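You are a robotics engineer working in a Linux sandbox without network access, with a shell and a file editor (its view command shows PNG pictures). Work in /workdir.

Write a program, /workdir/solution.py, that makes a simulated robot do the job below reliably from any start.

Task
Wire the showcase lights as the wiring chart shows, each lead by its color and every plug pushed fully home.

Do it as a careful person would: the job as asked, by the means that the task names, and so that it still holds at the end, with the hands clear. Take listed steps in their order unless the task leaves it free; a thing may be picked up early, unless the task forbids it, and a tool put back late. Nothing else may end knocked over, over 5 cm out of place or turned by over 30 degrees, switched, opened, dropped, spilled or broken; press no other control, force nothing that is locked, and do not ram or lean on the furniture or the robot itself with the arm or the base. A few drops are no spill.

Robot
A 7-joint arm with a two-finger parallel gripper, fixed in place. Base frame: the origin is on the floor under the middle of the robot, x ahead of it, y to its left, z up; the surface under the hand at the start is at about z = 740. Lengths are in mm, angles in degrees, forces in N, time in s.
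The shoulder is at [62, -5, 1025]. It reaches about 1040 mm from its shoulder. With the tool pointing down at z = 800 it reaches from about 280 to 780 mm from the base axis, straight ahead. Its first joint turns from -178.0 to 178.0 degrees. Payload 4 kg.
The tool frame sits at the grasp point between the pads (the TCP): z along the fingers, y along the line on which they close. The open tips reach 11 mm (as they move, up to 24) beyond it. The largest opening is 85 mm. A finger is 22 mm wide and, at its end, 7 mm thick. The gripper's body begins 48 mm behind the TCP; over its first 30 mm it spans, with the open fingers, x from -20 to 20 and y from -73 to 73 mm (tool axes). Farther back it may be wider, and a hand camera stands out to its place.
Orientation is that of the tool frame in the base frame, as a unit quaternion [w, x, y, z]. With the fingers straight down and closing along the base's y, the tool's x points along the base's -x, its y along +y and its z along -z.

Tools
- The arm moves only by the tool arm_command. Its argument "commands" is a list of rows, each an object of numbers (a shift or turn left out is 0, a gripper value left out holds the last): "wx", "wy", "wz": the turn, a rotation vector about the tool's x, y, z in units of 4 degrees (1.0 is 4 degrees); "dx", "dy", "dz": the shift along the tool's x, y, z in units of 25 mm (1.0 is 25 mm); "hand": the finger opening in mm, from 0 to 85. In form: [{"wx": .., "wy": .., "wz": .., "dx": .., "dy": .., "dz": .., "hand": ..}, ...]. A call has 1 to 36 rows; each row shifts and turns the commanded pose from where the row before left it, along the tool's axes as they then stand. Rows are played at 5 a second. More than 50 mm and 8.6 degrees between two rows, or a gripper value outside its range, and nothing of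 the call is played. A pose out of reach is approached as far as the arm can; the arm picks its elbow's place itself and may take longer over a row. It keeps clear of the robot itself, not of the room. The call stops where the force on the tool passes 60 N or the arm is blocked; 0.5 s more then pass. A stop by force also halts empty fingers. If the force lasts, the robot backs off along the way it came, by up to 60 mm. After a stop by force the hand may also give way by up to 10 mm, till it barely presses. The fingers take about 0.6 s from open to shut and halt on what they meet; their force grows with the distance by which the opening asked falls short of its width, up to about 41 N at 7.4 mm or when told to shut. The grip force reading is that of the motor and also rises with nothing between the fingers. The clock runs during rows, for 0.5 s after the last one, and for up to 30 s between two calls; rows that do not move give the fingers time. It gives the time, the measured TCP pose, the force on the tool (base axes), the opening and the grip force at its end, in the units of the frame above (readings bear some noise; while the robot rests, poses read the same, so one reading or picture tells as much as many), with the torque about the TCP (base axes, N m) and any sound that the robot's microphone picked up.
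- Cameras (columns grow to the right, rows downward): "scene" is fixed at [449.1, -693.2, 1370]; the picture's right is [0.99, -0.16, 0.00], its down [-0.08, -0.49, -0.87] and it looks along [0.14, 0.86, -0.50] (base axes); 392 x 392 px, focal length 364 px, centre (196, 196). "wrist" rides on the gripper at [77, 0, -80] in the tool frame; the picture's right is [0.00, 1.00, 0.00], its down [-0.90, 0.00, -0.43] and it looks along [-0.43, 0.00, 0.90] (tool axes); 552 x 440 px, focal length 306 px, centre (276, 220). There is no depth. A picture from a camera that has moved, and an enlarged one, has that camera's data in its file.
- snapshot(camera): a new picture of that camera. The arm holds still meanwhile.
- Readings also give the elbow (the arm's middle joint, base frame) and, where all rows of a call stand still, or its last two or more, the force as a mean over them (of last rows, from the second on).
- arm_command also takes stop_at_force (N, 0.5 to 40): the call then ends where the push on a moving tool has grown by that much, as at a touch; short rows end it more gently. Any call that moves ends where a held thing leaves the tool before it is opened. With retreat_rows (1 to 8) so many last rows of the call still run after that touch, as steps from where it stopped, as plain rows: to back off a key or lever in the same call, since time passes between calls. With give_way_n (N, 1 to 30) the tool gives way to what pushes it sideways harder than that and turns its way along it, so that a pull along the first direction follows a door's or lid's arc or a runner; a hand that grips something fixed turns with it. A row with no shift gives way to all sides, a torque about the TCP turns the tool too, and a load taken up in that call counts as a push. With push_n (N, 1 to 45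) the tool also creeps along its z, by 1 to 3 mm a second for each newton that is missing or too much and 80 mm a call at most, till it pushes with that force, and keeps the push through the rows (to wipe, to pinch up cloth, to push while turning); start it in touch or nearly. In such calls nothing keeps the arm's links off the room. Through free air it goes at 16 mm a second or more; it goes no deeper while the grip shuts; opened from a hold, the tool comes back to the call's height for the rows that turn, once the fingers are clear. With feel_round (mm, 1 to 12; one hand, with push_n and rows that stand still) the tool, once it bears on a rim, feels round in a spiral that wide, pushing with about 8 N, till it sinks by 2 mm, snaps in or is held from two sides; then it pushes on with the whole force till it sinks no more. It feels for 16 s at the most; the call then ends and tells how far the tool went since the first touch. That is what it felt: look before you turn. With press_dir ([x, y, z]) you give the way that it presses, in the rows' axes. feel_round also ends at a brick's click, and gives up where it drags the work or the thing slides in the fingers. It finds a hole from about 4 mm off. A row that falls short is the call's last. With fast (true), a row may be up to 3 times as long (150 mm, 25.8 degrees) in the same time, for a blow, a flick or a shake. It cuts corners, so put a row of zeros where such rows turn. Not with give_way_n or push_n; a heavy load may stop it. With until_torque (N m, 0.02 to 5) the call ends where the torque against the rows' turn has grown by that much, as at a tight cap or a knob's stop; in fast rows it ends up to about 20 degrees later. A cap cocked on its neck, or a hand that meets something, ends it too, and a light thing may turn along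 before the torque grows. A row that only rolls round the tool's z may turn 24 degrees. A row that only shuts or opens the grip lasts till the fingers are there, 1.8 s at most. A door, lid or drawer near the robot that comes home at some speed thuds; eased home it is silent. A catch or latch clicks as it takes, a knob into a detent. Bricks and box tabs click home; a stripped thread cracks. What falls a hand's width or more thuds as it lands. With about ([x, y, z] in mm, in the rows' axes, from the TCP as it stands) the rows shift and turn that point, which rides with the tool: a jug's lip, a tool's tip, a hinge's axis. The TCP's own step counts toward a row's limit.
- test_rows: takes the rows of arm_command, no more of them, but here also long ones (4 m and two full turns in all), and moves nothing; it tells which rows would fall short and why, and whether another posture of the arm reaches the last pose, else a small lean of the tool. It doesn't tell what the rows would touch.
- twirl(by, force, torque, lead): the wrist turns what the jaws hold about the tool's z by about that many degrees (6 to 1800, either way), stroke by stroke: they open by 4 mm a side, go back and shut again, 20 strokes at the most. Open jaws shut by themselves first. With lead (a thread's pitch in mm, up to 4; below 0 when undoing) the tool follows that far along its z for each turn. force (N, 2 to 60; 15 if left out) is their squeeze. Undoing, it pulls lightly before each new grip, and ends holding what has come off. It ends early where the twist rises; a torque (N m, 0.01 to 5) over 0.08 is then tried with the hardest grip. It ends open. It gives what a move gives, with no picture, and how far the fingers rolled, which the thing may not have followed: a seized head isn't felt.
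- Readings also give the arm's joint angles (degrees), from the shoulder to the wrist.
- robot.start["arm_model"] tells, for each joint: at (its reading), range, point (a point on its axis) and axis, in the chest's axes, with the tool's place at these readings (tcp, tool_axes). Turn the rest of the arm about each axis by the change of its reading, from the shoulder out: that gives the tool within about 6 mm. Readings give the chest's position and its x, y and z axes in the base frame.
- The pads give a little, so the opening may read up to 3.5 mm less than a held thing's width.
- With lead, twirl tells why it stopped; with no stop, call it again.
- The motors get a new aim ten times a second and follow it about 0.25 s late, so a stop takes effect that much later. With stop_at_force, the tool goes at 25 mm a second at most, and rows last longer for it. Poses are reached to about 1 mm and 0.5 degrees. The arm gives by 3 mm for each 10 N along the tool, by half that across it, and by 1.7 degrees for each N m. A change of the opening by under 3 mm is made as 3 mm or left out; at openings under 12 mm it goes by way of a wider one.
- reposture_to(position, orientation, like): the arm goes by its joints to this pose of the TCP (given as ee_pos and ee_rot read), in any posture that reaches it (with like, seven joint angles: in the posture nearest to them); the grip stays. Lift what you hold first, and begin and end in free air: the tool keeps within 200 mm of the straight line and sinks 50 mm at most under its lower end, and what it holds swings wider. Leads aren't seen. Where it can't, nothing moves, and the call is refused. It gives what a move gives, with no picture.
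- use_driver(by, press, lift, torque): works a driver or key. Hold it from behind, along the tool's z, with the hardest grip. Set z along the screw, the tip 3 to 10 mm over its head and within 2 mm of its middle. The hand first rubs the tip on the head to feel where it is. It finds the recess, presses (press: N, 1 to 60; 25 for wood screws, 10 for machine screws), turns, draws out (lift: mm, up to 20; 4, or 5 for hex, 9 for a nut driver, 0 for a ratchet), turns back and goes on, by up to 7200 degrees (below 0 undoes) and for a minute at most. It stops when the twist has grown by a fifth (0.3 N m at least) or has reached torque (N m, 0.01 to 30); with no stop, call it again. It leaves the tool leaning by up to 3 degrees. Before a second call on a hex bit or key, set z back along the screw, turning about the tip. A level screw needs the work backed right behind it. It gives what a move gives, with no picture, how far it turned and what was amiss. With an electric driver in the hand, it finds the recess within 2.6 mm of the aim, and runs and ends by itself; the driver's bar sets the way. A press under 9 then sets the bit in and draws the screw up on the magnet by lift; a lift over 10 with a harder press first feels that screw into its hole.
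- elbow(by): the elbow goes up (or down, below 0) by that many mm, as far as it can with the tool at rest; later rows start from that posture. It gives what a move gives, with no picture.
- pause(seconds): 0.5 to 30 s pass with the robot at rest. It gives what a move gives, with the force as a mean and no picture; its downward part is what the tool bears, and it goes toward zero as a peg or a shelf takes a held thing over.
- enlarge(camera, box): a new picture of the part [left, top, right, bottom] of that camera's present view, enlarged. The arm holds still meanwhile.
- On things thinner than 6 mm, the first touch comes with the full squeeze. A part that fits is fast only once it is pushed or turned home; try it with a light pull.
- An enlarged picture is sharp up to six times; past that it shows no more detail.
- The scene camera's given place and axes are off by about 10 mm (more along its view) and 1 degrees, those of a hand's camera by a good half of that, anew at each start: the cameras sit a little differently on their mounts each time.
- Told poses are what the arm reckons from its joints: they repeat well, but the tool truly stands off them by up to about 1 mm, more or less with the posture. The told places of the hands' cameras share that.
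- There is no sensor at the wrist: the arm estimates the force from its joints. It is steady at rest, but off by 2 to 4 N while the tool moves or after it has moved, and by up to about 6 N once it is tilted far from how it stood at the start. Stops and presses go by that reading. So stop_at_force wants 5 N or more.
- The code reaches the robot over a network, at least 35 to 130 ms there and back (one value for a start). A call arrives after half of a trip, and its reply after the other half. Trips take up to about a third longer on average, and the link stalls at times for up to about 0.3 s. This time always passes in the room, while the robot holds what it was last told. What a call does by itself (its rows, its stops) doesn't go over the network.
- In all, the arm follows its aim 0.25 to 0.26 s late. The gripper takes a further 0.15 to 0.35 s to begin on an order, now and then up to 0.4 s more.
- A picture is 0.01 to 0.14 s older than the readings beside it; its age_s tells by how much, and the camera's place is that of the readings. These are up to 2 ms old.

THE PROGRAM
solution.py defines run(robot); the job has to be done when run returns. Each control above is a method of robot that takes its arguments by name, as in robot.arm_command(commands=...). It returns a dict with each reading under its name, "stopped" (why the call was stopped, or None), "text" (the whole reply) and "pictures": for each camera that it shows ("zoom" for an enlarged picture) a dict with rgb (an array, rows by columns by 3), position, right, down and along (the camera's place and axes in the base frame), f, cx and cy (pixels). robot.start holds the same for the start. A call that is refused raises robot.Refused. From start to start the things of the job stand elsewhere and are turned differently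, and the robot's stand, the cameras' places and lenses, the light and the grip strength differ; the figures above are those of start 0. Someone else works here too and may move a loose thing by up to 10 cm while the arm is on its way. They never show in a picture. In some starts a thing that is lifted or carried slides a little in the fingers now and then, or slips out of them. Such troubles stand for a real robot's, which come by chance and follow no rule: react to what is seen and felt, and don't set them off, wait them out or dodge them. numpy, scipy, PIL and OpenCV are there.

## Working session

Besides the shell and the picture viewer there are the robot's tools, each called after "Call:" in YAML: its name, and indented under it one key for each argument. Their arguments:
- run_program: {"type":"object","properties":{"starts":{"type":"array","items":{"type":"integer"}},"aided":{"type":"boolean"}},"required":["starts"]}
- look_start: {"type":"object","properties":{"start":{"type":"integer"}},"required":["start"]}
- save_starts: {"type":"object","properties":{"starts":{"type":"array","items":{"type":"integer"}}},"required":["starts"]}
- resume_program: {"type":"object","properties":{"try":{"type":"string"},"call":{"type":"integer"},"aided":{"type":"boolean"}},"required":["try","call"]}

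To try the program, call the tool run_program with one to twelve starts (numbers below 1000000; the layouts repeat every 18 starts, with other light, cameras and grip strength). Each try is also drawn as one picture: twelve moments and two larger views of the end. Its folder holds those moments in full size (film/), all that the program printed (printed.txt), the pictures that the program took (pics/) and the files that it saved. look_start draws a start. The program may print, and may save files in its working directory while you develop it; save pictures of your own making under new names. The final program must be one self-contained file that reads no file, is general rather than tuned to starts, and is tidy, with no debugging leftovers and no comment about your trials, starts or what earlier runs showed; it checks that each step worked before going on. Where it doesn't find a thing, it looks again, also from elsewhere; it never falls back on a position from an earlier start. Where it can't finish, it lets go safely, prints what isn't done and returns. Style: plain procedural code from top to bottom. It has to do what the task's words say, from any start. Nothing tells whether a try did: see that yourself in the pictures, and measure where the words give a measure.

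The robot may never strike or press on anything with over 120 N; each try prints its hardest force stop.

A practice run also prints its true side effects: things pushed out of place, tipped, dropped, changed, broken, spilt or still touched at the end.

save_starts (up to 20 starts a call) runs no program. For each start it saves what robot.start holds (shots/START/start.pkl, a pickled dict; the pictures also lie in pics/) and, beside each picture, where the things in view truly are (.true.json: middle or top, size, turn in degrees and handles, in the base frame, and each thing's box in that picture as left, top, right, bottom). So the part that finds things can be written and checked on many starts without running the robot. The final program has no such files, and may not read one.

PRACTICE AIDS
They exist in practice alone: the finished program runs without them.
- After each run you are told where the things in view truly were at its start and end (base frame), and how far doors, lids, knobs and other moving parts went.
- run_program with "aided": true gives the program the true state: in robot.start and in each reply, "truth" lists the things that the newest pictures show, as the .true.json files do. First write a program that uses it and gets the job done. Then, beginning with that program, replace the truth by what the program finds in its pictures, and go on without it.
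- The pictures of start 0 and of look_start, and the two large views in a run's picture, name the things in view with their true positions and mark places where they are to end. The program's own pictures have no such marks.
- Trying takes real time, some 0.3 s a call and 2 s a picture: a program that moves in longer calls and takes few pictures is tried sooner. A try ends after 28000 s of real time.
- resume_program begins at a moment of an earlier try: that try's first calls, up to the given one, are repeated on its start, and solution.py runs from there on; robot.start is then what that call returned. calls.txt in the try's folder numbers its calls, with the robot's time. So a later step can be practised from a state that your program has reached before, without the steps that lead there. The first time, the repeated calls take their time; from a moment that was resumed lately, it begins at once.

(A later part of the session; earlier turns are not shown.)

View /workdir/view/a.png

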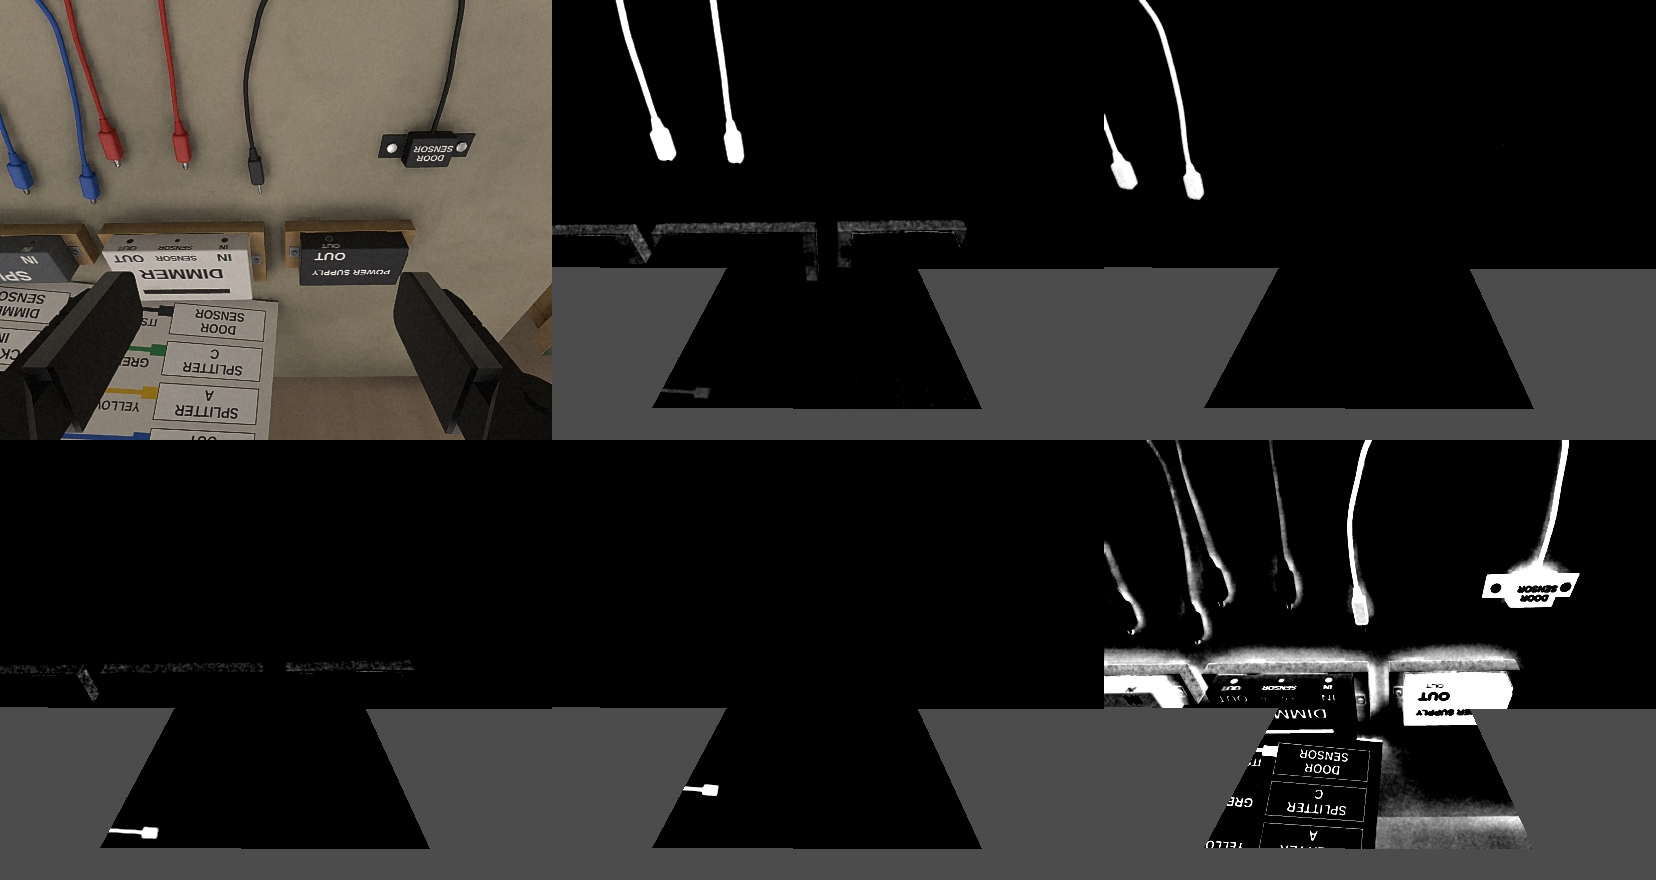

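```bash
cd /workdir; ls; ls dev runs; cat solution.py; cat dev/wrap.py; cat dev/p1.py
```

```text
dev
pics
runs
shots
solution.py
start0
view
dev:
__pycache__
main.py
mot.py
p1.py
p2.py
t1.py
t10.py
t2.py
t3.py
t4.py
t5.py
t6.py
t7.py
t8.py
t9.py
util.py
wrap.py

runs:
002_start1
003_start5
004_start23
004_start5
005_start5
006_start5
007_start0
007_start4
007_start9
import sys
sys.path.insert(0,'/workdir/dev')
import wrap, main
def run(robot):
    wrap.run_logged(main,robot)
import sys,pickle,builtins,traceback,time
import numpy as np
sys.path.insert(0,'/workdir/dev')
np.set_printoptions(suppress=True,linewidth=200)
class Rec:
    def __init__(s,robot):
        s._r=robot; s.start=robot.start; s.Refused=robot.Refused; s.calls=[]; s.truth=robot.start.get('truth')
    def __getattr__(s,name):
        f=getattr(s._r,name)
        def g(**kw):
            r=f(**kw)
            if 'truth' in r: s.truth=r['truth']
            k={a:b for a,b in r.items() if a!='pictures'}
            k['pictures']={n:{a:b for a,b in p.items() if a!='rgb'} for n,p in r.get('pictures',{}).items()}
            s.calls.append((name,kw,k))
            return r
        return g
def run_logged(mod,robot):
    rec=Rec(robot)
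    f=open('log.txt','a')
    def p(*a,**k):
        builtins.print(f'[{len(rec.calls)}]',*a,file=f); f.flush()
    mod.print=p
    t=time.time()
    try: mod.run(rec)
    except Exception:
        p(traceback.format_exc()); print('CRASH',traceback.format_exc()[-600:])
    p('real time',round(time.time()-t))
    pickle.dump(rec.calls,open('calls.pkl','wb'))
"""Wire the showcase lights: find the sockets, then plug in each lead by its color."""
from types import SimpleNamespace

import cv2
import numpy as np
from scipy.optimize import least_squares
from scipy.spatial.transform import Rotation

# The devices stand in one row. Row frame: origin at the power supply's socket,
# u to the right along the row, v into the sockets, w up.
# Socket: (u, radius of its hole, grey level of the face round it)
SOCKETS = {
    "power supply OUT": (0, 3.3, 15), "dimmer IN": (110, 3.3, 98),
    "dimmer SENSOR": (160, 2.2, 98), "dimmer OUT": (210, 3.3, 98),
    "splitter IN": (314, 3.3, 36), "splitter A": (358, 3.3, 36),
    "splitter B": (402, 3.3, 36), "splitter C": (446, 3.3, 36),
    "shelf light IN": (555, 3.3, 88), "puck light IN": (660, 3.3, 100),
}
# Device: (left end, right end, depth, grey level of its top, of its face)
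DEVICES = [(-78, 30, 60, 45, 15), (86, 234, 86, 180, 98), (292, 469, 50, 80, 36),
           (536, 574, 240, 190, 88), (641, 679, 80, 190, 100)]
BENCH_W, BOARD_W, DEVICE_TOP_W = -32.3, -10.5, 15.0
LYING_W = BENCH_W + 6.5

# The wiring chart: each lead's sockets, from left to right.
WIRING = {
    "black": ["dimmer SENSOR"],
    "red": ["power supply OUT", "dimmer IN"],
    "blue": ["dimmer OUT", "splitter IN"],
    "yellow": ["splitter A", "shelf light IN"],
    "green": ["splitter C", "puck light IN"],
}
BODY_HALF = 14.0
PIN = {"black": 14.0, "red": 9.5, "blue": 9.5, "yellow": 9.5, "green": 9.5}
PICK_OPENING = 26

UP = np.array([0.0, 0.0, 1.0])
CAMERA_AT = np.array([77.0, 0.0, -81.7])
CAMERA_AXES = np.array([[0, -0.9027, -0.4303], [1, 0, 0], [0, -0.4303, 0.9027]])
WRIST_LENGTH, ARM_REACH = 310.0, 700.0


# ---------------------------------------------------------------- geometry

def turn(axis, degrees):
    return Rotation.from_euler(axis, degrees, degrees=True).as_matrix()


def tool_axes(heading, pitch=0.0, roll=0.0):
    """Fingers down, camera behind; pitch leans them ahead, roll to the left."""
    return turn("z", heading) @ turn("x", roll) @ turn("y", -pitch) @ np.diag([-1.0, 1.0, -1.0])


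def to_base(row, points):
    return row[:3] + (np.asarray(points, float) if len(points) else np.zeros((0, 3))) @ turn("z", row[3] - 90).T


def to_row(row, points):
    return (np.asarray(points, float) - row[:3]) @ turn("z", row[3] - 90)


def view_of(picture, mount=np.zeros(6)):
    """A picture with its camera's pose, corrected by the mount's shift and turn."""
    axes = np.column_stack([picture["right"], picture["down"], picture["along"]])
    return SimpleNamespace(
        rgb=picture["rgb"], f=picture["f"], centre=np.array([picture["cx"], picture["cy"]]),
        at=picture["position"] + axes @ mount[:3],
        axes=axes @ Rotation.from_rotvec(mount[3:], degrees=True).as_matrix())


def in_tool(picture):
    """The same wrist picture with its camera's pose given in the tool frame."""
    right, down, along = CAMERA_AXES.T
    return dict(picture, position=CAMERA_AT, right=right, down=down, along=along)


def project(view, points):
    local = (points - view.at) @ view.axes
    return view.centre + view.f * local[..., :2] / np.maximum(local[..., 2:], 1e-3)


def rays(view, pixels):
    flat = (pixels - view.centre) / view.f
    ways = np.concatenate([flat, np.ones_like(flat[..., :1])], -1) @ view.axes.T
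    return ways / np.linalg.norm(ways, axis=-1, keepdims=True)


def sample(image, pixels, outside=np.nan):
    grid = np.clip(pixels - 0.5, -9, 9999).astype(np.float32)
    return cv2.remap(image, grid[..., 0], grid[..., 1], cv2.INTER_LINEAR,
                     borderMode=cv2.BORDER_CONSTANT, borderValue=(outside,) * 3)


def grey(rgb):
    return rgb.astype(np.float32).mean(axis=2)


def lattice(*steps):
    return np.stack(np.meshgrid(*steps, indexing="ij"), -1).reshape(-1, len(steps))


def around(half, step):
    return np.arange(-half, half + step / 2, step)


# ---------------------------------------------------------------- moving

def pose(job):
    w, x, y, z = job.reading["ee_rot"]
    return np.array(job.reading["ee_pos"]), Rotation.from_quat([x, y, z, w]).as_matrix()


def rows_between(start, goal, step):
    (p0, axes), (p1, goal_axes) = start, goal
    twist = Rotation.from_matrix(axes.T @ goal_axes).as_rotvec(degrees=True)
    count = int(max(1, np.ceil(np.linalg.norm(p1 - p0) / step), np.ceil(np.linalg.norm(twist) / 7)))
    rows = []
    for _ in range(count):
        values = np.r_[axes.T @ (p1 - p0) / count / 25, twist / count / 4]
        rows.append(dict(zip(("dx", "dy", "dz", "wx", "wy", "wz"), map(float, values))))
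        axes = axes @ Rotation.from_rotvec(twist / count, degrees=True).as_matrix()
    return rows


def play(job, rows, **options):
    for first in range(0, len(rows), 36):
        job.reading = job.robot.arm_command(commands=rows[first:first + 36], **options)
        if job.reading["stopped"]:
            return False
    return True


def move(job, *waypoints, hand=None, step=30):
    """Go through the (position, axes) waypoints and settle; True if the last one was reached."""
    path = [pose(job), *waypoints]
    rows = [r for a, b in zip(path, path[1:]) for r in rows_between(a, b, step)] + [{}, {}]
    if hand is not None:
        rows[0]["hand"] = float(hand)
    return play(job, rows) and np.linalg.norm(pose(job)[0] - path[-1][0]) < 4


def photo(job):
    return job.robot.snapshot(camera="wrist")["pictures"]["wrist"]


# ---------------------------------------------------------------- the row of devices

def row_pattern():
    """Points on and before the devices (row frame) with their grey level and brownness."""
    points, looks = [], []

    def add(us, vs, ws, level, brown=0.0):
        block = lattice(us, vs, ws)
        points.append(block)
        looks.append(np.tile([np.log(level), brown], (len(block), 1)))

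    for left, right, depth, top, face in DEVICES:
        us = np.linspace(left + 5, right - 5, (right - left) // 16 + 1)
        add(us, np.linspace(6, depth - 6, depth // 40 + 2), [DEVICE_TOP_W], top)
        add(us, [0], [-4], face)
        add(np.r_[left - 10, us, right + 10], [-2], [-21], 70, 0.5)
        add([left - 9, right + 9], [5, 15], [BOARD_W], 100, 0.5)
        add(np.r_[left - 25, us, right + 25], [-28], [BENCH_W], 115, 0.17)
    return np.concatenate(points), np.concatenate(looks)


def row_scores(views, yaw, origins, blur):
    """How well the pattern of the row matches the views, for each origin at this yaw."""
    points, looks = row_pattern()
    places = origins[:, None] + points @ turn("z", yaw - 90).T
    total = np.zeros(len(origins))
    for view in views:
        seen = sample(view.features[blur], project(view, places))
        valid = np.isfinite(seen[..., 0])
        count = valid.sum(1) + 1e-6
        seen = np.nan_to_num(seen)
        for channel in (0, 1):
            a, b = seen[..., channel], valid * looks[:, channel]
            sa, sb = a.sum(1), b.sum(1)
            spread = ((a * a).sum(1) - sa * sa / count + 0.003 * len(points)) \
                * ((b * b).sum(1) - sb * sb / count + 0.003 * len(points))
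            total += ((a * b).sum(1) - sa * sb / count) / np.sqrt(spread) * np.sqrt(count / len(points))
    return total / (2 * len(views))


def add_row_features(view, hidden=None):
    logs = np.log(view.rgb.astype(np.float32) + 8)
    image = np.dstack([logs.mean(axis=2), logs[..., 0] - logs[..., 2]])
    view.features = {blur: cv2.GaussianBlur(image, (0, 0), blur) for blur in (1, 2)}
    if hidden is not None:
        for features in view.features.values():
            features[hidden] = np.nan
    return view


def polish_row(views, row, half, step, half_yaw, step_yaw):
    middle = np.array([300.0, 0.0, 0.0])
    best = (-1.0, row)
    for yaw in row[3] + around(half_yaw, step_yaw):
        origin = to_base(row, middle) - turn("z", yaw - 90) @ middle
        origins = origin + lattice(around(half, step), around(half, step), [0])
        scores = row_scores(views, yaw, origins, 1)
        best = max(best, (scores.max(), np.r_[origins[scores.argmax()], yaw]), key=lambda b: b[0])
    return best


def search_row(views, bench_z=740.0):
    """The best place for the row anywhere round the robot, with its sockets towards it."""
    places = lattice(np.arange(-620, 100, 16.0), np.arange(400, 760, 12.0), [bench_z - BENCH_W])
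    found = []
    for yaw in np.arange(-180, 180, 3.0):
        origins = places @ turn("z", yaw - 90).T
        middles = project(views[0], origins + turn("z", yaw - 90) @ [300, 0, 0])
        origins = origins[((middles > 0) & (middles < views[0].rgb.shape[1::-1])).all(1)]
        if len(origins):
            scores = row_scores(views, yaw, origins, 2)
            found.append((scores.max(), np.r_[origins[scores.argmax()], yaw]))
    found.sort(key=lambda f: -f[0])
    return max((polish_row(views, row, 16, 4, 3, 1) for _, row in found[:6]), key=lambda f: f[0])


# ---------------------------------------------------------------- the hand camera's mount

def finger_outline(width):
    """Points on the open pads' outline, each with a partner 0.4 mm inside it (tool frame)."""
    arc = np.radians(np.arange(10, 90, 10))
    edge = [(-11, z, -1, 0) for z in np.arange(-14, 4, 1.5)] + [(x, 9.3, 0, 1) for x in np.arange(-6, 7, 1.5)]
    edge += [(-6 - 5 * np.cos(a), 4.3 + 5 * np.sin(a), -np.cos(a), np.sin(a)) for a in arc]
    points = [(x, width / 2, z, nx, 0, nz) for x, z, nx, nz in edge]
    points += [(9.86, width / 2 + y, 7.47, 0.77, 0, 0.64) for y in np.arange(0.5, 6.6, 0.5)]
    points = np.array(points)
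    points = np.concatenate([points, points * [1, -1, 1, 1, -1, 1]])
    return points[:, :3], points[:, 3:]


def fit_mount_shift(pictures, width, mount):
    """Shift of the camera that lays the pads' known outline on the fingers in the pictures."""
    brightest = np.max([grey(p["rgb"]) for p in pictures], axis=0)
    view = view_of(in_tool(pictures[0]), np.r_[0, 0, 0, mount[3:]])
    image = np.minimum(brightest, 0.85 * np.median(brightest[:200]))
    points, normals = finger_outline(width)
    shift = np.zeros(3)
    for half, step, gap, blur in ((15, 1.0, 1.6, 1.5), (2, 0.25, 0.8, 0.8), (0.4, 0.08, 0.6, 0.6)):
        shifts = shift + lattice(*[around(half, step)] * 3)
        moved = points - (shifts @ CAMERA_AXES.T)[:, None]
        smooth = cv2.GaussianBlur(image, (0, 0), blur)
        contrast = sample(smooth, project(view, moved + gap * normals), 0) \
            - sample(smooth, project(view, moved - gap * normals), 0)
        shift = shifts[contrast.mean(1).argmax()]
    return shift, contrast.mean(1).max() / np.median(image[:200])


def behind_fingers(picture, mount, width, margin=1.0):
    """Mask of the pixels in which the gripper may hide the room."""
    view = view_of(in_tool(picture), mount)
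    height, breadth = picture["rgb"].shape[:2]
    ways = rays(view, np.dstack(np.meshgrid(np.arange(breadth), np.arange(height))) + 0.5)
    ahead = np.minimum(ways[..., 0], -1e-6)
    near, far = (view.at + ways * ((x - view.at[0]) / ahead)[..., None] for x in (11, -11))
    beyond = near[..., 2] > finger_reach(width) - 4.2 + margin
    between = (np.maximum(abs(near[..., 1]), abs(far[..., 1])) < width / 2 - margin) & (far[..., 2] > -22)
    return ~(beyond | between)


def finger_reach(width):
    """How far the finger tips stand beyond the TCP."""
    return float(np.interp(width, [0, 13, 28, 40, 60, 85], [24.0, 24.0, 23.4, 22.2, 18.8, 11.0]))


# ---------------------------------------------------------------- sockets

def find_socket(view, row, name, near, window):
    """Pixel of the socket's middle within `window` mm of `near` (row frame), and its match."""
    _, radius, level = SOCKETS[name]
    step = 0.2
    us = around(window + 6, step)
    face = near + np.dstack([*np.meshgrid(us, -us), np.zeros((len(us), len(us)))])[..., [0, 2, 1]]
    image = sample(grey(view.rgb), project(view, to_base(row, face)), 0)
    distance = np.hypot(*np.meshgrid(around(6, step), around(6, step)))
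    ring = 27 + 61 * np.clip((distance - radius) / step + 0.5, 0, 1) \
        + (level - 88) * np.clip((distance - radius - 0.7) / step + 0.5, 0, 1)
    blur = max(0.15, 0.7 * np.linalg.norm(to_base(row, near) - view.at) / view.f)
    ring = cv2.GaussianBlur(ring.astype(np.float32), (0, 0), blur / step, borderType=cv2.BORDER_REPLICATE)
    match = cv2.matchTemplate(image, ring, cv2.TM_CCOEFF_NORMED)
    i, j = np.unravel_index(match.argmax(), match.shape)
    if not (0 < i < len(match) - 1 and 0 < j < len(match) - 1):
        return None, 0.0
    di, dj = ((a - c) / (2 * (a - 2 * b + c) - 1e-9) for a, b, c in (match[i - 1:i + 2, j], match[i, j - 1:j + 2]))
    middle = near + [(j + dj) * step - window, 0, window - (i + di) * step]
    return project(view, to_base(row, middle)), float(match[i, j])


def fit_sockets(job, pictures, window):
    """Fit the row, each socket and the camera's turn to the sockets seen in the pictures."""
    names = list(SOCKETS)
    nominal = np.array([[SOCKETS[name][0], 0.0, 0.0] for name in names])
    hidden = behind_fingers(pictures[0], job.mount, 85, margin=3)
    sightings = []
    for k, picture in enumerate(pictures):
        view = view_of(picture, job.mount)
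        for s, name in enumerate(names):
            x, y = project(view, to_base(job.row, job.sockets[name])).astype(int)
            if 25 < x < hidden.shape[1] - 25 and 25 < y < hidden.shape[0] - 25 and not hidden[y + 8, x]:
                pixel, match = find_socket(view, job.row, name, job.sockets[name], window)
                if match > 0.68:
                    sightings.append((k, s, *pixel))
    if len(sightings) < 10:
        return dict.fromkeys(names, 0)
    sightings = np.array(sightings)
    shot, socket = sightings[:, :2].astype(int).T

    def misfit(x):
        places = to_base(x[:4], nominal + x[7:37].reshape(-1, 3))
        slack = x[37:].reshape(-1, 3)
        pixels = np.zeros((len(sightings), 2))
        for k, picture in enumerate(pictures):
            view = view_of(picture, np.r_[job.mount[:3], x[4:7]])
            pixels[shot == k] = project(view, places[socket[shot == k]] - slack[k])
        return np.r_[(pixels - sightings[:, 2:]).ravel() / 0.25, x[4:7] / 0.7, x[7:37] / job.socket_sd, x[37:] / 0.4]

    first = np.r_[job.row, job.mount[3:], np.zeros(30 + 3 * len(pictures))]
    fit = least_squares(misfit, first, loss="soft_l1", max_nfev=40)
    fit = least_squares(misfit, fit.x, loss="cauchy", f_scale=2, max_nfev=40)
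    job.row, job.mount = fit.x[:4], np.r_[job.mount[:3], fit.x[4:7]]
    job.sockets = dict(zip(names, nominal + fit.x[7:37].reshape(-1, 3)))
    good = abs(fit.fun[:2 * len(sightings)].reshape(-1, 2)).max(1) < 4
    job.dbg = (len(sightings), int(good.sum()), float(np.sqrt(np.mean(fit.fun[:2 * len(sightings)].reshape(-1, 2)[good] ** 2)) * .25), fit.x[37:].std())
    return {name: int((good & (socket == s)).sum()) for s, name in enumerate(names)}
```

```bash
cd /workdir; cat dev/p2.py; cat dev/t10.py; cat dev/util.py
```

```text
# ---------------------------------------------------------------- plugs in pictures

def color_maps(rgb, bench):
    """For each lead color, how strongly each pixel shows it (about 1 on the lead, 0 on the bench)."""
    level = cv2.GaussianBlur(rgb.astype(np.float32), (0, 0), 0.6) / bench.astype(np.float32)
    r, g, b = np.moveaxis(level, 2, 0)
    top = level.max(axis=2)
    scale = np.maximum(top, 0.3)
    maps = {"red": (r - np.maximum(g, b)) / scale, "blue": (b - np.maximum(r, g)) / scale - 0.1,
            "yellow": (np.minimum(r, g) - b) / scale - 0.12,
            "green": np.minimum(g - r, 2.2 * (g - b)) / scale}
    maps = {color: np.clip((m - 0.1) / 0.3, 0, 1) for color, m in maps.items()}
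    colored = np.max(list(maps.values()), axis=0)
    maps["black"] = np.clip((0.85 - top) / 0.35, 0, 1) * np.clip(1 - 1.5 * colored, 0, 1)
    return maps


def look(job, box=None):
    """A wrist view, whole or enlarged, with its color maps; what the gripper hides is NaN."""
    picture = photo(job) if box is None else job.robot.enlarge(camera="wrist", box=box)["pictures"]["zoom"]
    return with_maps(job, picture, job.reading["width"])


def with_maps(job, picture, width):
    view = view_of(picture, job.mount)
    view.picture = picture
    hidden = behind_fingers(picture, job.mount, width)
    if picture["f"] < 400:
        spots = to_base(job.row, lattice(np.arange(-150, 800, 8), np.arange(-280, -30, 8), [BENCH_W]))
        shown = sample(np.where(hidden[..., None], np.nan, view.rgb).astype(np.float32), project(view, spots)[None])[0]
        shown = shown[np.isfinite(shown[:, 0])]
        if len(shown) > 150:
            job.bench_rgb = np.median(shown, axis=0)
    view.maps = {color: np.where(hidden, np.nan, m).astype(np.float32)
                 for color, m in color_maps(view.rgb, job.bench_rgb).items()}
    return view


def plug_stencil(heading):
    """Weights on a 1 mm grid that answer to a plug's body and strain relief at this heading."""
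    u, v = np.meshgrid(around(30, 1), around(30, 1))
    ahead = v * np.cos(np.radians(heading)) - u * np.sin(np.radians(heading))
    aside = abs(u * np.cos(np.radians(heading)) + v * np.sin(np.radians(heading)))
    parts = [(1.0, (abs(ahead) < 12.5) & (aside < 6) & (aside > 2.5)),
             (0.3, (abs(ahead + 20) < 4.5) & (aside < 2.8)),
             (-0.8, (abs(ahead) < 14) & (abs(aside - 11.5) < 2)),
             (-0.3, (abs(ahead + 22) < 3.5) & (abs(aside - 8) < 2)),
             (-0.4, (abs(ahead - 21.5) < 3) & (aside < 7))]
    return sum(weight * part / part.sum() for weight, part in parts).astype(np.float32) / 1.3


def loose_plugs(job, view, color):
    """Plugs of this color that lie on the bench in the view, best first."""
    us, vs = np.arange(-260.0, 900), np.arange(-350.0, 20)
    spots = to_base(job.row, np.dstack([*np.meshgrid(us, vs), np.full((len(vs), len(us)), LYING_W)]))
    shown = sample(view.maps[color], project(view, spots))
    whole = cv2.erode(np.isfinite(shown).astype(np.uint8), np.ones((25, 25))) > 0
    shown = np.nan_to_num(shown)
    headings = np.arange(-180, 180, 10)
    scores = np.array([cv2.filter2D(shown, -1, plug_stencil(h)) for h in headings])
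    best = scores.max(axis=0) * whole * (vs < -6)[:, None]
    seated = project(view, to_base(job.row, [job.sockets[name] - [0, BODY_HALF, 0] for name in job.plugged]).reshape(-1, 3))
    plugs = []
    while best.max() > 0.55 and len(plugs) < 3:
        i, j = np.unravel_index(best.argmax(), best.shape)
        score, at = best[i, j], spots[i, j]
        best[max(i - 14, 0):i + 15, max(j - 14, 0):j + 15] = 0
        mm_per_pixel = np.linalg.norm(at - view.at) / view.f
        if not (np.linalg.norm(seated - project(view, at), axis=1) * mm_per_pixel < 12).any():
            axes = turn("z", job.row[3] + headings[scores[:, i, j].argmax()])
            plugs.append(SimpleNamespace(at=at, axes=axes, score=score))
    return plugs


def body_outline(view, at, axes):
    """Points on the plug's body (its own frame) that form its outline, and their normals in the view."""
    ball = lattice(*[around(1, 0.5)] * 3)
    ball = ball[abs(ball).max(axis=1) == 1]
    corners = lattice([-12, 12], [-4.5, 4.5], [-4.5, 4.5])
    points = (corners[:, None] + 2 * ball / np.linalg.norm(ball, axis=1, keepdims=True)).reshape(-1, 3)
    pixels = project(view, at + points @ axes.T)
    hull = cv2.convexHull(pixels.astype(np.float32), returnPoints=False)[:, 0]
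    hull = np.r_[hull, hull[0]]
    steps = np.diff(pixels[hull], axis=0)
    run_length = np.r_[0, np.cumsum(np.linalg.norm(steps, axis=1))]
    marks = np.linspace(0, run_length[-1], 120, endpoint=False) + 1e-6
    outline = np.column_stack([np.interp(marks, run_length, points[hull, k]) for k in range(3)])
    normals = steps[np.searchsorted(run_length, marks) - 1, ::-1] * [1, -1]
    return outline, normals / np.linalg.norm(normals, axis=1, keepdims=True)


def fit_plug(views, color, plug, leeway, reach=(4.0, 2.0, 1.0)):
    """Move a plug (by about `leeway`: mm, then degrees, in its own axes) onto its outline in the views."""
    def moved(x):
        return plug.at + plug.axes @ x[:3], plug.axes @ Rotation.from_rotvec(x[3:], degrees=True).as_matrix()

    def misfit(x):
        at, axes = moved(x)
        gaps = [((project(view, at + points @ axes.T) - edges) * normals).sum(axis=1) / scale / 0.5
                for view, points, normals, edges, scale in matches]
        return np.concatenate(gaps + [x / leeway])

    x = np.zeros(6)
    for span in reach:
        matches, shown = [], 0
        for view in views:
            at, axes = moved(x)
            points, normals = body_outline(view, at, axes)
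            scale = view.f / np.linalg.norm(at - view.at)
            offsets = around(span + 0.8, 0.1)
            lines = project(view, at + points @ axes.T)[:, None] + normals[:, None] * offsets[:, None] * scale
            profile = sample(view.maps[color], lines)
            drop = np.nan_to_num(profile[:, :-16] - profile[:, 16:], nan=-1)
            peak = drop.argmax(axis=1)
            near = (abs(np.arange(drop.shape[1]) - peak[:, None]) <= 10) * np.maximum(drop - 0.6 * drop.max(axis=1)[:, None], 0)
            place = (near * offsets[8:-8]).sum(axis=1) / (near.sum(axis=1) + 1e-9)
            clear = np.isfinite(profile[np.arange(len(peak))[:, None], np.clip(peak[:, None] + [-2, 18], 0, len(offsets) - 1)]).all(axis=1)
            good = (drop.max(axis=1) > 0.35) & clear
            edges = lines[:, len(offsets) // 2] + normals * place[:, None] * scale
            matches.append((view, points[good], normals[good], edges[good], scale))
            shown += np.isfinite(profile[:, len(offsets) // 2]).sum()
        x = least_squares(misfit, x, loss="soft_l1", f_scale=0.7).x
    at, axes = moved(x)
    fitting = int((abs(misfit(x)[:-6]) < 1.2).sum())
    return SimpleNamespace(at=at, axes=axes, shift=x, fitting=fitting, share=fitting / max(shown, 1))


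def heading_of(job, axes):
    return (np.degrees(np.arctan2(axes[1, 0], axes[0, 0])) - job.row[3] + 180) % 360 - 180


# ---------------------------------------------------------------- getting ready

def in_reach(job, position, axes):
    return np.linalg.norm(position - WRIST_LENGTH * axes[:, 2] - job.shoulder) <= ARM_REACH


def over_row(job, point, heading=0.0, pitch=0.0):
    """Tool pose at a point of the row frame, leaned no more than the arm's reach demands."""
    position = to_base(job.row, point)
    leans = sorted(lattice(np.arange(0, 31, 5), around(35, 5)), key=np.linalg.norm)
    choices = [tool_axes(job.row[3] + heading, pitch + more, roll) for more, roll in leans]
    return position, next((axes for axes in choices if in_reach(job, position, axes)), choices[0])


def reposture(job, position, axes, like):
    x, y, z, w = map(float, Rotation.from_matrix(axes).as_quat())
    try:
        job.reading = job.robot.reposture_to(position=position.tolist(), orientation=[w, x, y, z],
                                             like=[float(angle) for angle in like])
    except job.robot.Refused as e:
        print('refused', e)
        return False
    print('posture', job.reading['joint angles'], job.reading['clock'])
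    return True


def take_posture(job):
    """Bring the arm before the row with its wrist flipped: only so can the hand turn far both ways."""
    position, axes = over_row(job, [230, -170, 270])
    move(job, (position, pose(job)[1]), hand=85)
    offset = position - job.shoulder
    azimuth = np.degrees(np.arctan2(offset[1], offset[0]))
    hand_turn = (job.row[3] - azimuth + 180) % 360 - 180
    reposture(job, position, axes, [azimuth, 20, 0, 90, 0, 75, hand_turn - 180])
    straight_wrist = job.shoulder + turn("z", azimuth) @ [490, 0, -75], tool_axes(azimuth, 35)
    for lean in (35, 40):
        move(job, (straight_wrist[0], tool_axes(azimuth, lean)))
        joints = job.reading["joint angles"]
        print('straight', joints)
        if reposture(job, straight_wrist[0], tool_axes(azimuth, lean), [azimuth + 10, joints[1], 10, joints[3], 130, -5, 50]):
            break
    move(job, (position, axes))
    print('home', job.reading['joint angles'], job.reading['clock'])


def survey(job):
    """Measure the camera's mount and every socket from pictures along the row."""
    pictures = []
    for point, heading, pitch in (([330, -190, 200], 0, 15), ([560, -130, 130], 0, 20), ([600, -95, 90], -15, 25),
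                                  ([400, -95, 90], 12, 25), ([300, -95, 90], -15, 20), ([150, -95, 90], 12, 20),
                                  ([30, -85, 90], 0, 15), ([90, -150, 160], 0, 10)):
        move(job, over_row(job, point, heading, pitch), hand=85)
        pictures.append(photo(job))
    width = job.reading["width"]
    job.mount[:3], q = fit_mount_shift(pictures, width, job.mount)
    hidden = behind_fingers(pictures[0], job.mount, width, margin=3)
    views = [add_row_features(view_of(picture, job.mount), hidden) for picture in pictures]
    row0 = job.row
    s, job.row = polish_row(views, job.row, 48, 6, 4, 1)
    s, job.row = polish_row(views, job.row, 6, 2, 1, 0.33)
    print('coarse', row0.round(1), job.row.round(1), round(s, 2), job.mount.round(2), round(q, 2))
    for window in (9, 4, 3):
        counts = fit_sockets(job, pictures, window)
        job.mount[:3], _ = fit_mount_shift(pictures, width, job.mount)
    with_maps(job, pictures[0], width)
    print('fit', job.row.round(2), job.mount.round(2), list(counts.values()), np.round(job.dbg, 2), job.reading['joint angles'])
    print('dev', abs(np.array(list(job.sockets.values())) - [[s[0], 0, 0] for s in SOCKETS.values()]).max(0).round(1), 'dist', np.linalg.norm((to_base(job.row, list(job.sockets.values())) - job.shoulder)[:, :2], axis=1).round()[-1])
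    dump(job)


def dump(job):
    import pickle
    pickle.dump({k: v for k, v in vars(job).items() if k not in ('robot', 'reading')}, open('job.pkl', 'wb'))


def truth_near(job, color, at):
    ts = [t for t in (job.robot.truth or []) if t['name'] == color + ' plug']
    if not ts:
        return None
    t = min(ts, key=lambda t: np.linalg.norm(np.array(t['centre']) - at))
    return t


def vs_truth(job, color, at, axes):
    t = truth_near(job, color, at)
    if t is None:
        return 'no truth'
    mid = at + axes[:, 0] * (PIN[color] - 10) / 2
    return 'err', ((mid - t['centre']) @ axes).round(1).tolist(), round((np.degrees(np.arctan2(axes[1, 0], axes[0, 0])) - t['yaw'] - 90 + 180) % 360 - 180), 'tilt', t['tilt'], 'z', t['centre'][2]


# ---------------------------------------------------------------- one plug

def overview(job, u):
    move(job, over_row(job, [u, -150, 230]), hand=85)
    return look(job)


def grip_pose(job, plug, pitch, roll, clearance):
    """Tool pose that sets the pads on the plug's body with their tips just above the bench."""
    axes = tool_axes(job.row[3] + heading_of(job, plug.axes), pitch, roll)
    corners = lattice([-11, 11], [-PICK_OPENING / 2 - 7, PICK_OPENING / 2 + 7], [finger_reach(13)])
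    height = job.row[2] + BENCH_W + clearance - (corners @ axes.T)[:, 2].min()
    aim = plug.at - 1.5 * plug.axes[:, 0]
    return aim - axes[:, 2] * (height - aim[2]) / -axes[2, 2], axes


def seat_axes(job, name, held):
    """Tool axes that point the held plug into the socket, rolled as the arm's reach demands."""
    home = to_base(job.row, job.sockets[name] - [0, BODY_HALF, 0])
    choices = [turn("z", job.row[3]) @ turn("x", roll) @ held.axes.T for roll in sorted(around(36, 3), key=abs)]
    return next((axes for axes in choices if in_reach(job, home - axes @ held.at, axes)), None)


def choose_lean(job, plug, name):
    leans = sorted(lattice(np.arange(0, 25, 4), around(12, 3)), key=lambda lean: np.hypot(lean[0], 2.5 * lean[1]))
    for most_roll in (22, 37):
        for pitch, roll in leans:
            position, axes = grip_pose(job, plug, pitch, roll, 2)
            held = SimpleNamespace(at=(plug.at - position) @ axes, axes=tool_axes(0, pitch).T)
            seat = seat_axes(job, name, held)
            if in_reach(job, position, axes) and seat is not None and abs(seat[2, 1]) < np.sin(np.radians(most_roll)):
                return pitch, roll
    return 20, 0


def pick(job, color, plug, name):
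    pitch, roll = choose_lean(job, plug, name)
    position, axes = grip_pose(job, plug, pitch, roll, 2)
    move(job, (position + 60 * UP, axes), hand=PICK_OPENING)
    view = look(job)
    near = [p for p in loose_plugs(job, view, color) if np.linalg.norm(p.at - plug.at) < 25]
    if not near:
        print('not seen at hover')
        return None
    plug = fit_plug([view], color, near[0], np.array([5, 5, 0.01, 0.01, 0.01, 10]))
    print('hover', color, to_row(job.row, plug.at).round(1), round(heading_of(job, plug.axes)), 'lean', pitch, roll, 'score', round(near[0].score, 2), round(plug.share, 2), vs_truth(job, color, plug.at, plug.axes))
    position, axes = grip_pose(job, plug, pitch, roll, 2.5)
    move(job, (position + 20 * UP, axes))
    move(job, (position, axes), step=10)
    f0 = job.reading['ft_force']
    position, axes = pose(job)
    view = look(job)
    plug = fit_plug([view], color, plug, np.array([2, 2, 0.01, 0.01, 0.01, 3]))
    play(job, [{"hand": 0.0}, {}, {}])
    print('grip', plug.shift.round(1), f0, job.reading['ft_force'], job.reading['width'], job.reading['finger_force'], job.reading['joint angles'])
    held = SimpleNamespace(at=(plug.at - position) @ axes * [1, 0, 1], axes=tool_axes(0, pitch).T)
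    check_held(job, color, held)
    move(job, (position + 45 * UP, axes), step=15)
    return held


def zoom_box(job, point, half):
    x, y = project(view_of(in_tool(job.robot.start["pictures"]["wrist"]), job.mount), point)
    return [int(x - half * 1.25), int(y - half), int(x + half * 1.25), int(y + half)]


def check_held(job, color, held):
    view = look(job, zoom_box(job, held.at - [8, 0, 0], 60))
    hand_view = view_of(in_tool(view.picture), job.mount)
    hand_view.maps = view.maps
    seen = fit_plug([hand_view], color, held, np.array([2, 0.3, 2, 0.01, 1, 0.01]))
    p, R = pose(job)
    print('held', held.at.round(1), seen.shift.round(2), seen.fitting, round(seen.share, 2), job.reading['width'], vs_truth(job, color, p + R @ held.at, R @ held.axes))
    return view, seen


def extra(r):
    K = ('clock','ee_pos','ee_rot','ft_force','moment','width','finger_force','joint angles','elbow','chest position','chest axes',"joints allow a turn about the tool's z of")
    return [l for l in r['text'].split('\n') if l.split(':')[0] not in K]


def insert(job, color, held, name):
    axes = seat_axes(job, name, held)
    inward = turn("z", job.row[3])[:, 0]
    tip = held.at + held.axes[:, 0] * (BODY_HALF + PIN[color])
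    touch = to_base(job.row, job.sockets[name]) - axes @ tip
    move(job, (touch - 45 * inward + 25 * UP, axes), (touch - 14 * inward + 12 * UP, axes), (touch - 14 * inward, axes), step=20)
    view, seen = check_held(job, color, held)
    pixel, match = find_socket(view, job.row, name, job.sockets[name], 3)
    position, axes = pose(job)
    socket = to_base(job.row, job.sockets[name])
    if match > 0.6:
        way = rays(view, pixel)
        socket = view.at + way * ((socket - view.at) @ inward) / (way @ inward)
    told = view_of(view.picture)
    off = told.at - told.axes @ CAMERA_AXES.T @ CAMERA_AT - position
    print('socket', round(match, 2), (to_row(job.row, socket) - job.sockets[name]).round(2), 'camoff', (off @ turn('z', job.row[3] - 90)).round(2), job.reading['joint angles'])
    touch = socket - off - axes @ tip
    move(job, (touch - 2 * inward, axes), step=8)
    print('before', ((pose(job)[0] - touch) @ turn('z', job.row[3] - 90)).round(1), job.reading['ft_force'])
    play(job, [{}] * 10, push_n=22, feel_round=4, press_dir=(inward @ axes).tolist())
    print('pushed', ((pose(job)[0] - touch) @ turn('z', job.row[3] - 90)).round(1), (np.array(job.reading['ft_force']) @ turn('z', job.row[3] - 90)).round(1), job.reading['clock'], extra(job.reading))
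    play(job, [{"hand": float(PICK_OPENING)}, {}, {}])
    position, _ = pose(job)
    print('opened', ((pose(job)[0] - touch) @ turn('z', job.row[3] - 90)).round(1), extra(job.reading))
    move(job, (position - 20 * axes[:, 2] - 3 * inward, axes), (position - 45 * axes[:, 2] - 10 * inward, axes), step=15)
    view = look(job)
    home = SimpleNamespace(at=to_base(job.row, job.sockets[name] - [0, BODY_HALF, 0]), axes=axes @ held.axes)
    seen = fit_plug([view], color, home, np.array([5, 1, 0.01, 5, 0.01, 0.01]))
    print('seated', seen.shift.round(2), seen.fitting, round(seen.share, 2), vs_truth(job, color, home.at, home.axes))
    job.plugged[name] = color


def run(robot):
    start = robot.start
    model = start["arm_model"]["point"]
    job = SimpleNamespace(robot=robot, reading=start, mount=np.zeros(6), socket_sd=1.0, plugged={},
                          shoulder=np.array(start["chest position"]) + [model[0][0], model[0][1], model[1][2]],
                          sockets={name: np.array([s[0], 0.0, 0.0]) for name, s in SOCKETS.items()})
    score, job.row = search_row([add_row_features(view_of(start["pictures"]["scene"]))])
    take_posture(job)
    survey(job)
    for color, names in WIRING.items():
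        for _ in range(len(names) + 1):
            free = [name for name in names if name not in job.plugged]
            if not free:
                break
            middle = np.mean([job.sockets[name][0] for name in names])
            for u in (np.clip(middle + 40, 120, 540), 150, 350, 550):
                plugs = loose_plugs(job, overview(job, u), color)[:len(free)]
                if len(plugs) == len(free):
                    break
            print('==', color, [(to_row(job.row, p.at)[:2].round().tolist(), round(heading_of(job, p.axes)), round(float(p.score), 2)) for p in plugs])
            if not plugs:
                break
            plugs.sort(key=lambda p: to_row(job.row, p.at)[0])
            k = 0
            if len(plugs) == 2:
                (ul, ur), (sl, sr) = [to_row(job.row, p.at)[0] for p in plugs], [job.sockets[n][0] for n in free]
                k = int(abs(sl - ul) + 500 * (sl > ur - 30) > abs(sr - ur) + 500 * (sr < ul + 30))
            held = pick(job, color, plugs[k], free[k])
            if held is not None:
                insert(job, color, held, free[k])
    overview(job, 150)
    overview(job, 500)
import sys,pickle,time,json,glob; sys.path.insert(0,'dev')
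from main import *
from util import load,sheet
np.set_printoptions(suppress=True,linewidth=160)
job=SimpleNamespace(row=np.array([459.12,376.04,772.01,45.11]),mount=np.array([2.84,6.59,14.42,0.3,-0.15,-0.19]),plugged={},sockets={})
tr=json.load(open('shots/0/pics/000_scene.true.json'))['things']
job.robot=SimpleNamespace(truth=tr)
fs=sorted(glob.glob('runs/007_start0/pics/*wrist.png'))
for f in fs[:2]+fs[-1:]:
    t=time.time()
    v=with_maps(job,load(f),85.2)
    for c in WIRING:
        for p in loose_plugs(job,v,c):
            q=fit_plug([v],c,p,np.array([5,5,.01,.01,.01,10]))
            print(f[-13:],c,round(p.score,2),vs_truth(job,c,p.at,p.axes)[1:3],vs_truth(job,c,q.at,q.axes)[1:3],round(q.share,2))
    print(time.time()-t)
sheet([v.rgb]+[(np.nan_to_num(m,nan=.3)*255).astype(np.uint8) for m in v.maps.values()],3,'view/a.png')
import numpy as np, cv2, json, pickle
from PIL import Image
def load(path):
    j=json.load(open(path.replace('.png','.json')))
    d={k:(np.array(v,float) if isinstance(v,list) else v) for k,v in j.items()}
    d['rgb']=np.array(Image.open(path).convert('RGB'))
    return d
def proj(c,P):
    P=np.asarray(P,float)-c['position']
    z=P@c['along']
    return np.stack([c['cx']+c['f']*(P@c['right'])/z,c['cy']+c['f']*(P@c['down'])/z],-1)
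def ray(c,uv):
    uv=np.asarray(uv,float)
    return c['along']+((uv[...,0:1]-c['cx'])/c['f'])*c['right']+((uv[...,1:2]-c['cy'])/c['f'])*c['down']
def onz(c,uv,z):
    r=ray(c,uv); return c['position']+r*((z-c['position'][2])/r[...,2:3])
def top(c,z,o,yaw,ur,vr,res):
    # u to the right (seen from the robot), v ahead
    f=np.array([np.cos(yaw),np.sin(yaw),0]); r=np.array([np.sin(yaw),-np.cos(yaw),0])
    U,V=np.meshgrid(np.arange(ur[0],ur[1],res),np.arange(vr[1],vr[0],-res))
    P=np.array([o[0],o[1],z])+U[...,None]*r+V[...,None]*f
    uv=proj(c,P).astype(np.float32)-0.5
    return cv2.remap(c['rgb'],uv[...,0],uv[...,1],cv2.INTER_CUBIC)
def sheet(ims,cols,path=None):
    h=max(i.shape[0] for i in ims); w=max(i.shape[1] for i in ims)
    rows=(len(ims)+cols-1)//cols
    S=np.zeros((rows*h,cols*w,3),np.uint8)
    for k,i in enumerate(ims):
        if i.ndim==2: i=np.repeat(i[...,None],3,2)
        S[(k//cols)*h:(k//cols)*h+i.shape[0],(k%cols)*w:(k%cols)*w+i.shape[1]]=i
    if path: Image.fromarray(S).save(path)
    return S
```

```bash
cd /workdir; python - <<'E'
s=open('dev/p2.py').read()
s=s.replace("best[max(i - 14, 0):i + 15, max(j - 14, 0):j + 15] = 0","best[max(i - 24, 0):i + 25, max(j - 24, 0):j + 25] = 0")
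open('dev/p2.py','w').write(s)
E
cat dev/p1.py dev/p2.py > dev/main.py
```

```text
(no output)
```

Call:
run_program:
  starts: [0]
  aided: true

```text
start 0: the program ran to its end; ended at 300 s after 178 calls; force stops 0; side effects: none; picture: runs/008_start0/film.png
truly, at the start (base frame, mm): red lead middle [440.0, 119.0, 744.0]; red plug middle [492.0, 209.0, 746.0], turned -48.0 degrees; red plug middle [535.0, 162.0, 746.0], turned -48.0 degrees; blue lead middle [527.0, 86.0, 744.0]; blue plug middle [593.0, 166.0, 746.0], turned -57.0 degrees; blue plug middle [627.0, 112.0, 746.0], turned -57.0 degrees; yellow lead middle [576.0, -85.0, 744.0]; yellow plug middle [658.0, -21.0, 746.0], turned -70.0 degrees; yellow plug middle [680.0, -82.0, 746.0], turned -70.0 degrees; green lead middle [691.0, -80.0, 744.0]; green plug middle [713.0, 22.0, 746.0], turned -30.0 degrees; green plug middle [769.0, -11.0, 746.0], turned -30.0 degrees; sensor lead middle [331.0, 250.0, 743.0]; black plug middle [465.0, 277.0, 746.0], turned -39.0 degrees
truly, at the end (base frame, mm): red lead middle [437.0, 247.0, 752.0]; red plug middle [498.0, 329.0, 746.0], turned -56.0 degrees; red plug middle [528.0, 288.0, 772.0], turned -45.0 degrees; blue lead middle [567.0, 110.0, 757.0]; blue plug middle [596.0, 214.0, 770.0], turned -45.0 degrees; blue plug middle [673.0, 144.0, 772.0], turned -45.0 degrees; yellow lead middle [716.0, -20.0, 757.0]; yellow plug middle [705.0, 112.0, 771.0], turned -42.0 degrees; yellow plug middle [843.0, -26.0, 771.0], turned -45.0 degrees; green lead middle [781.0, -79.0, 760.0]; green plug middle [766.0, 50.0, 772.0], turned -45.0 degrees; green plug middle [917.0, -101.0, 772.0], turned -45.0 degrees; sensor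 lead middle [404.0, 272.0, 754.0]; black plug middle [564.0, 253.0, 771.0], turned -45.0 degrees
```

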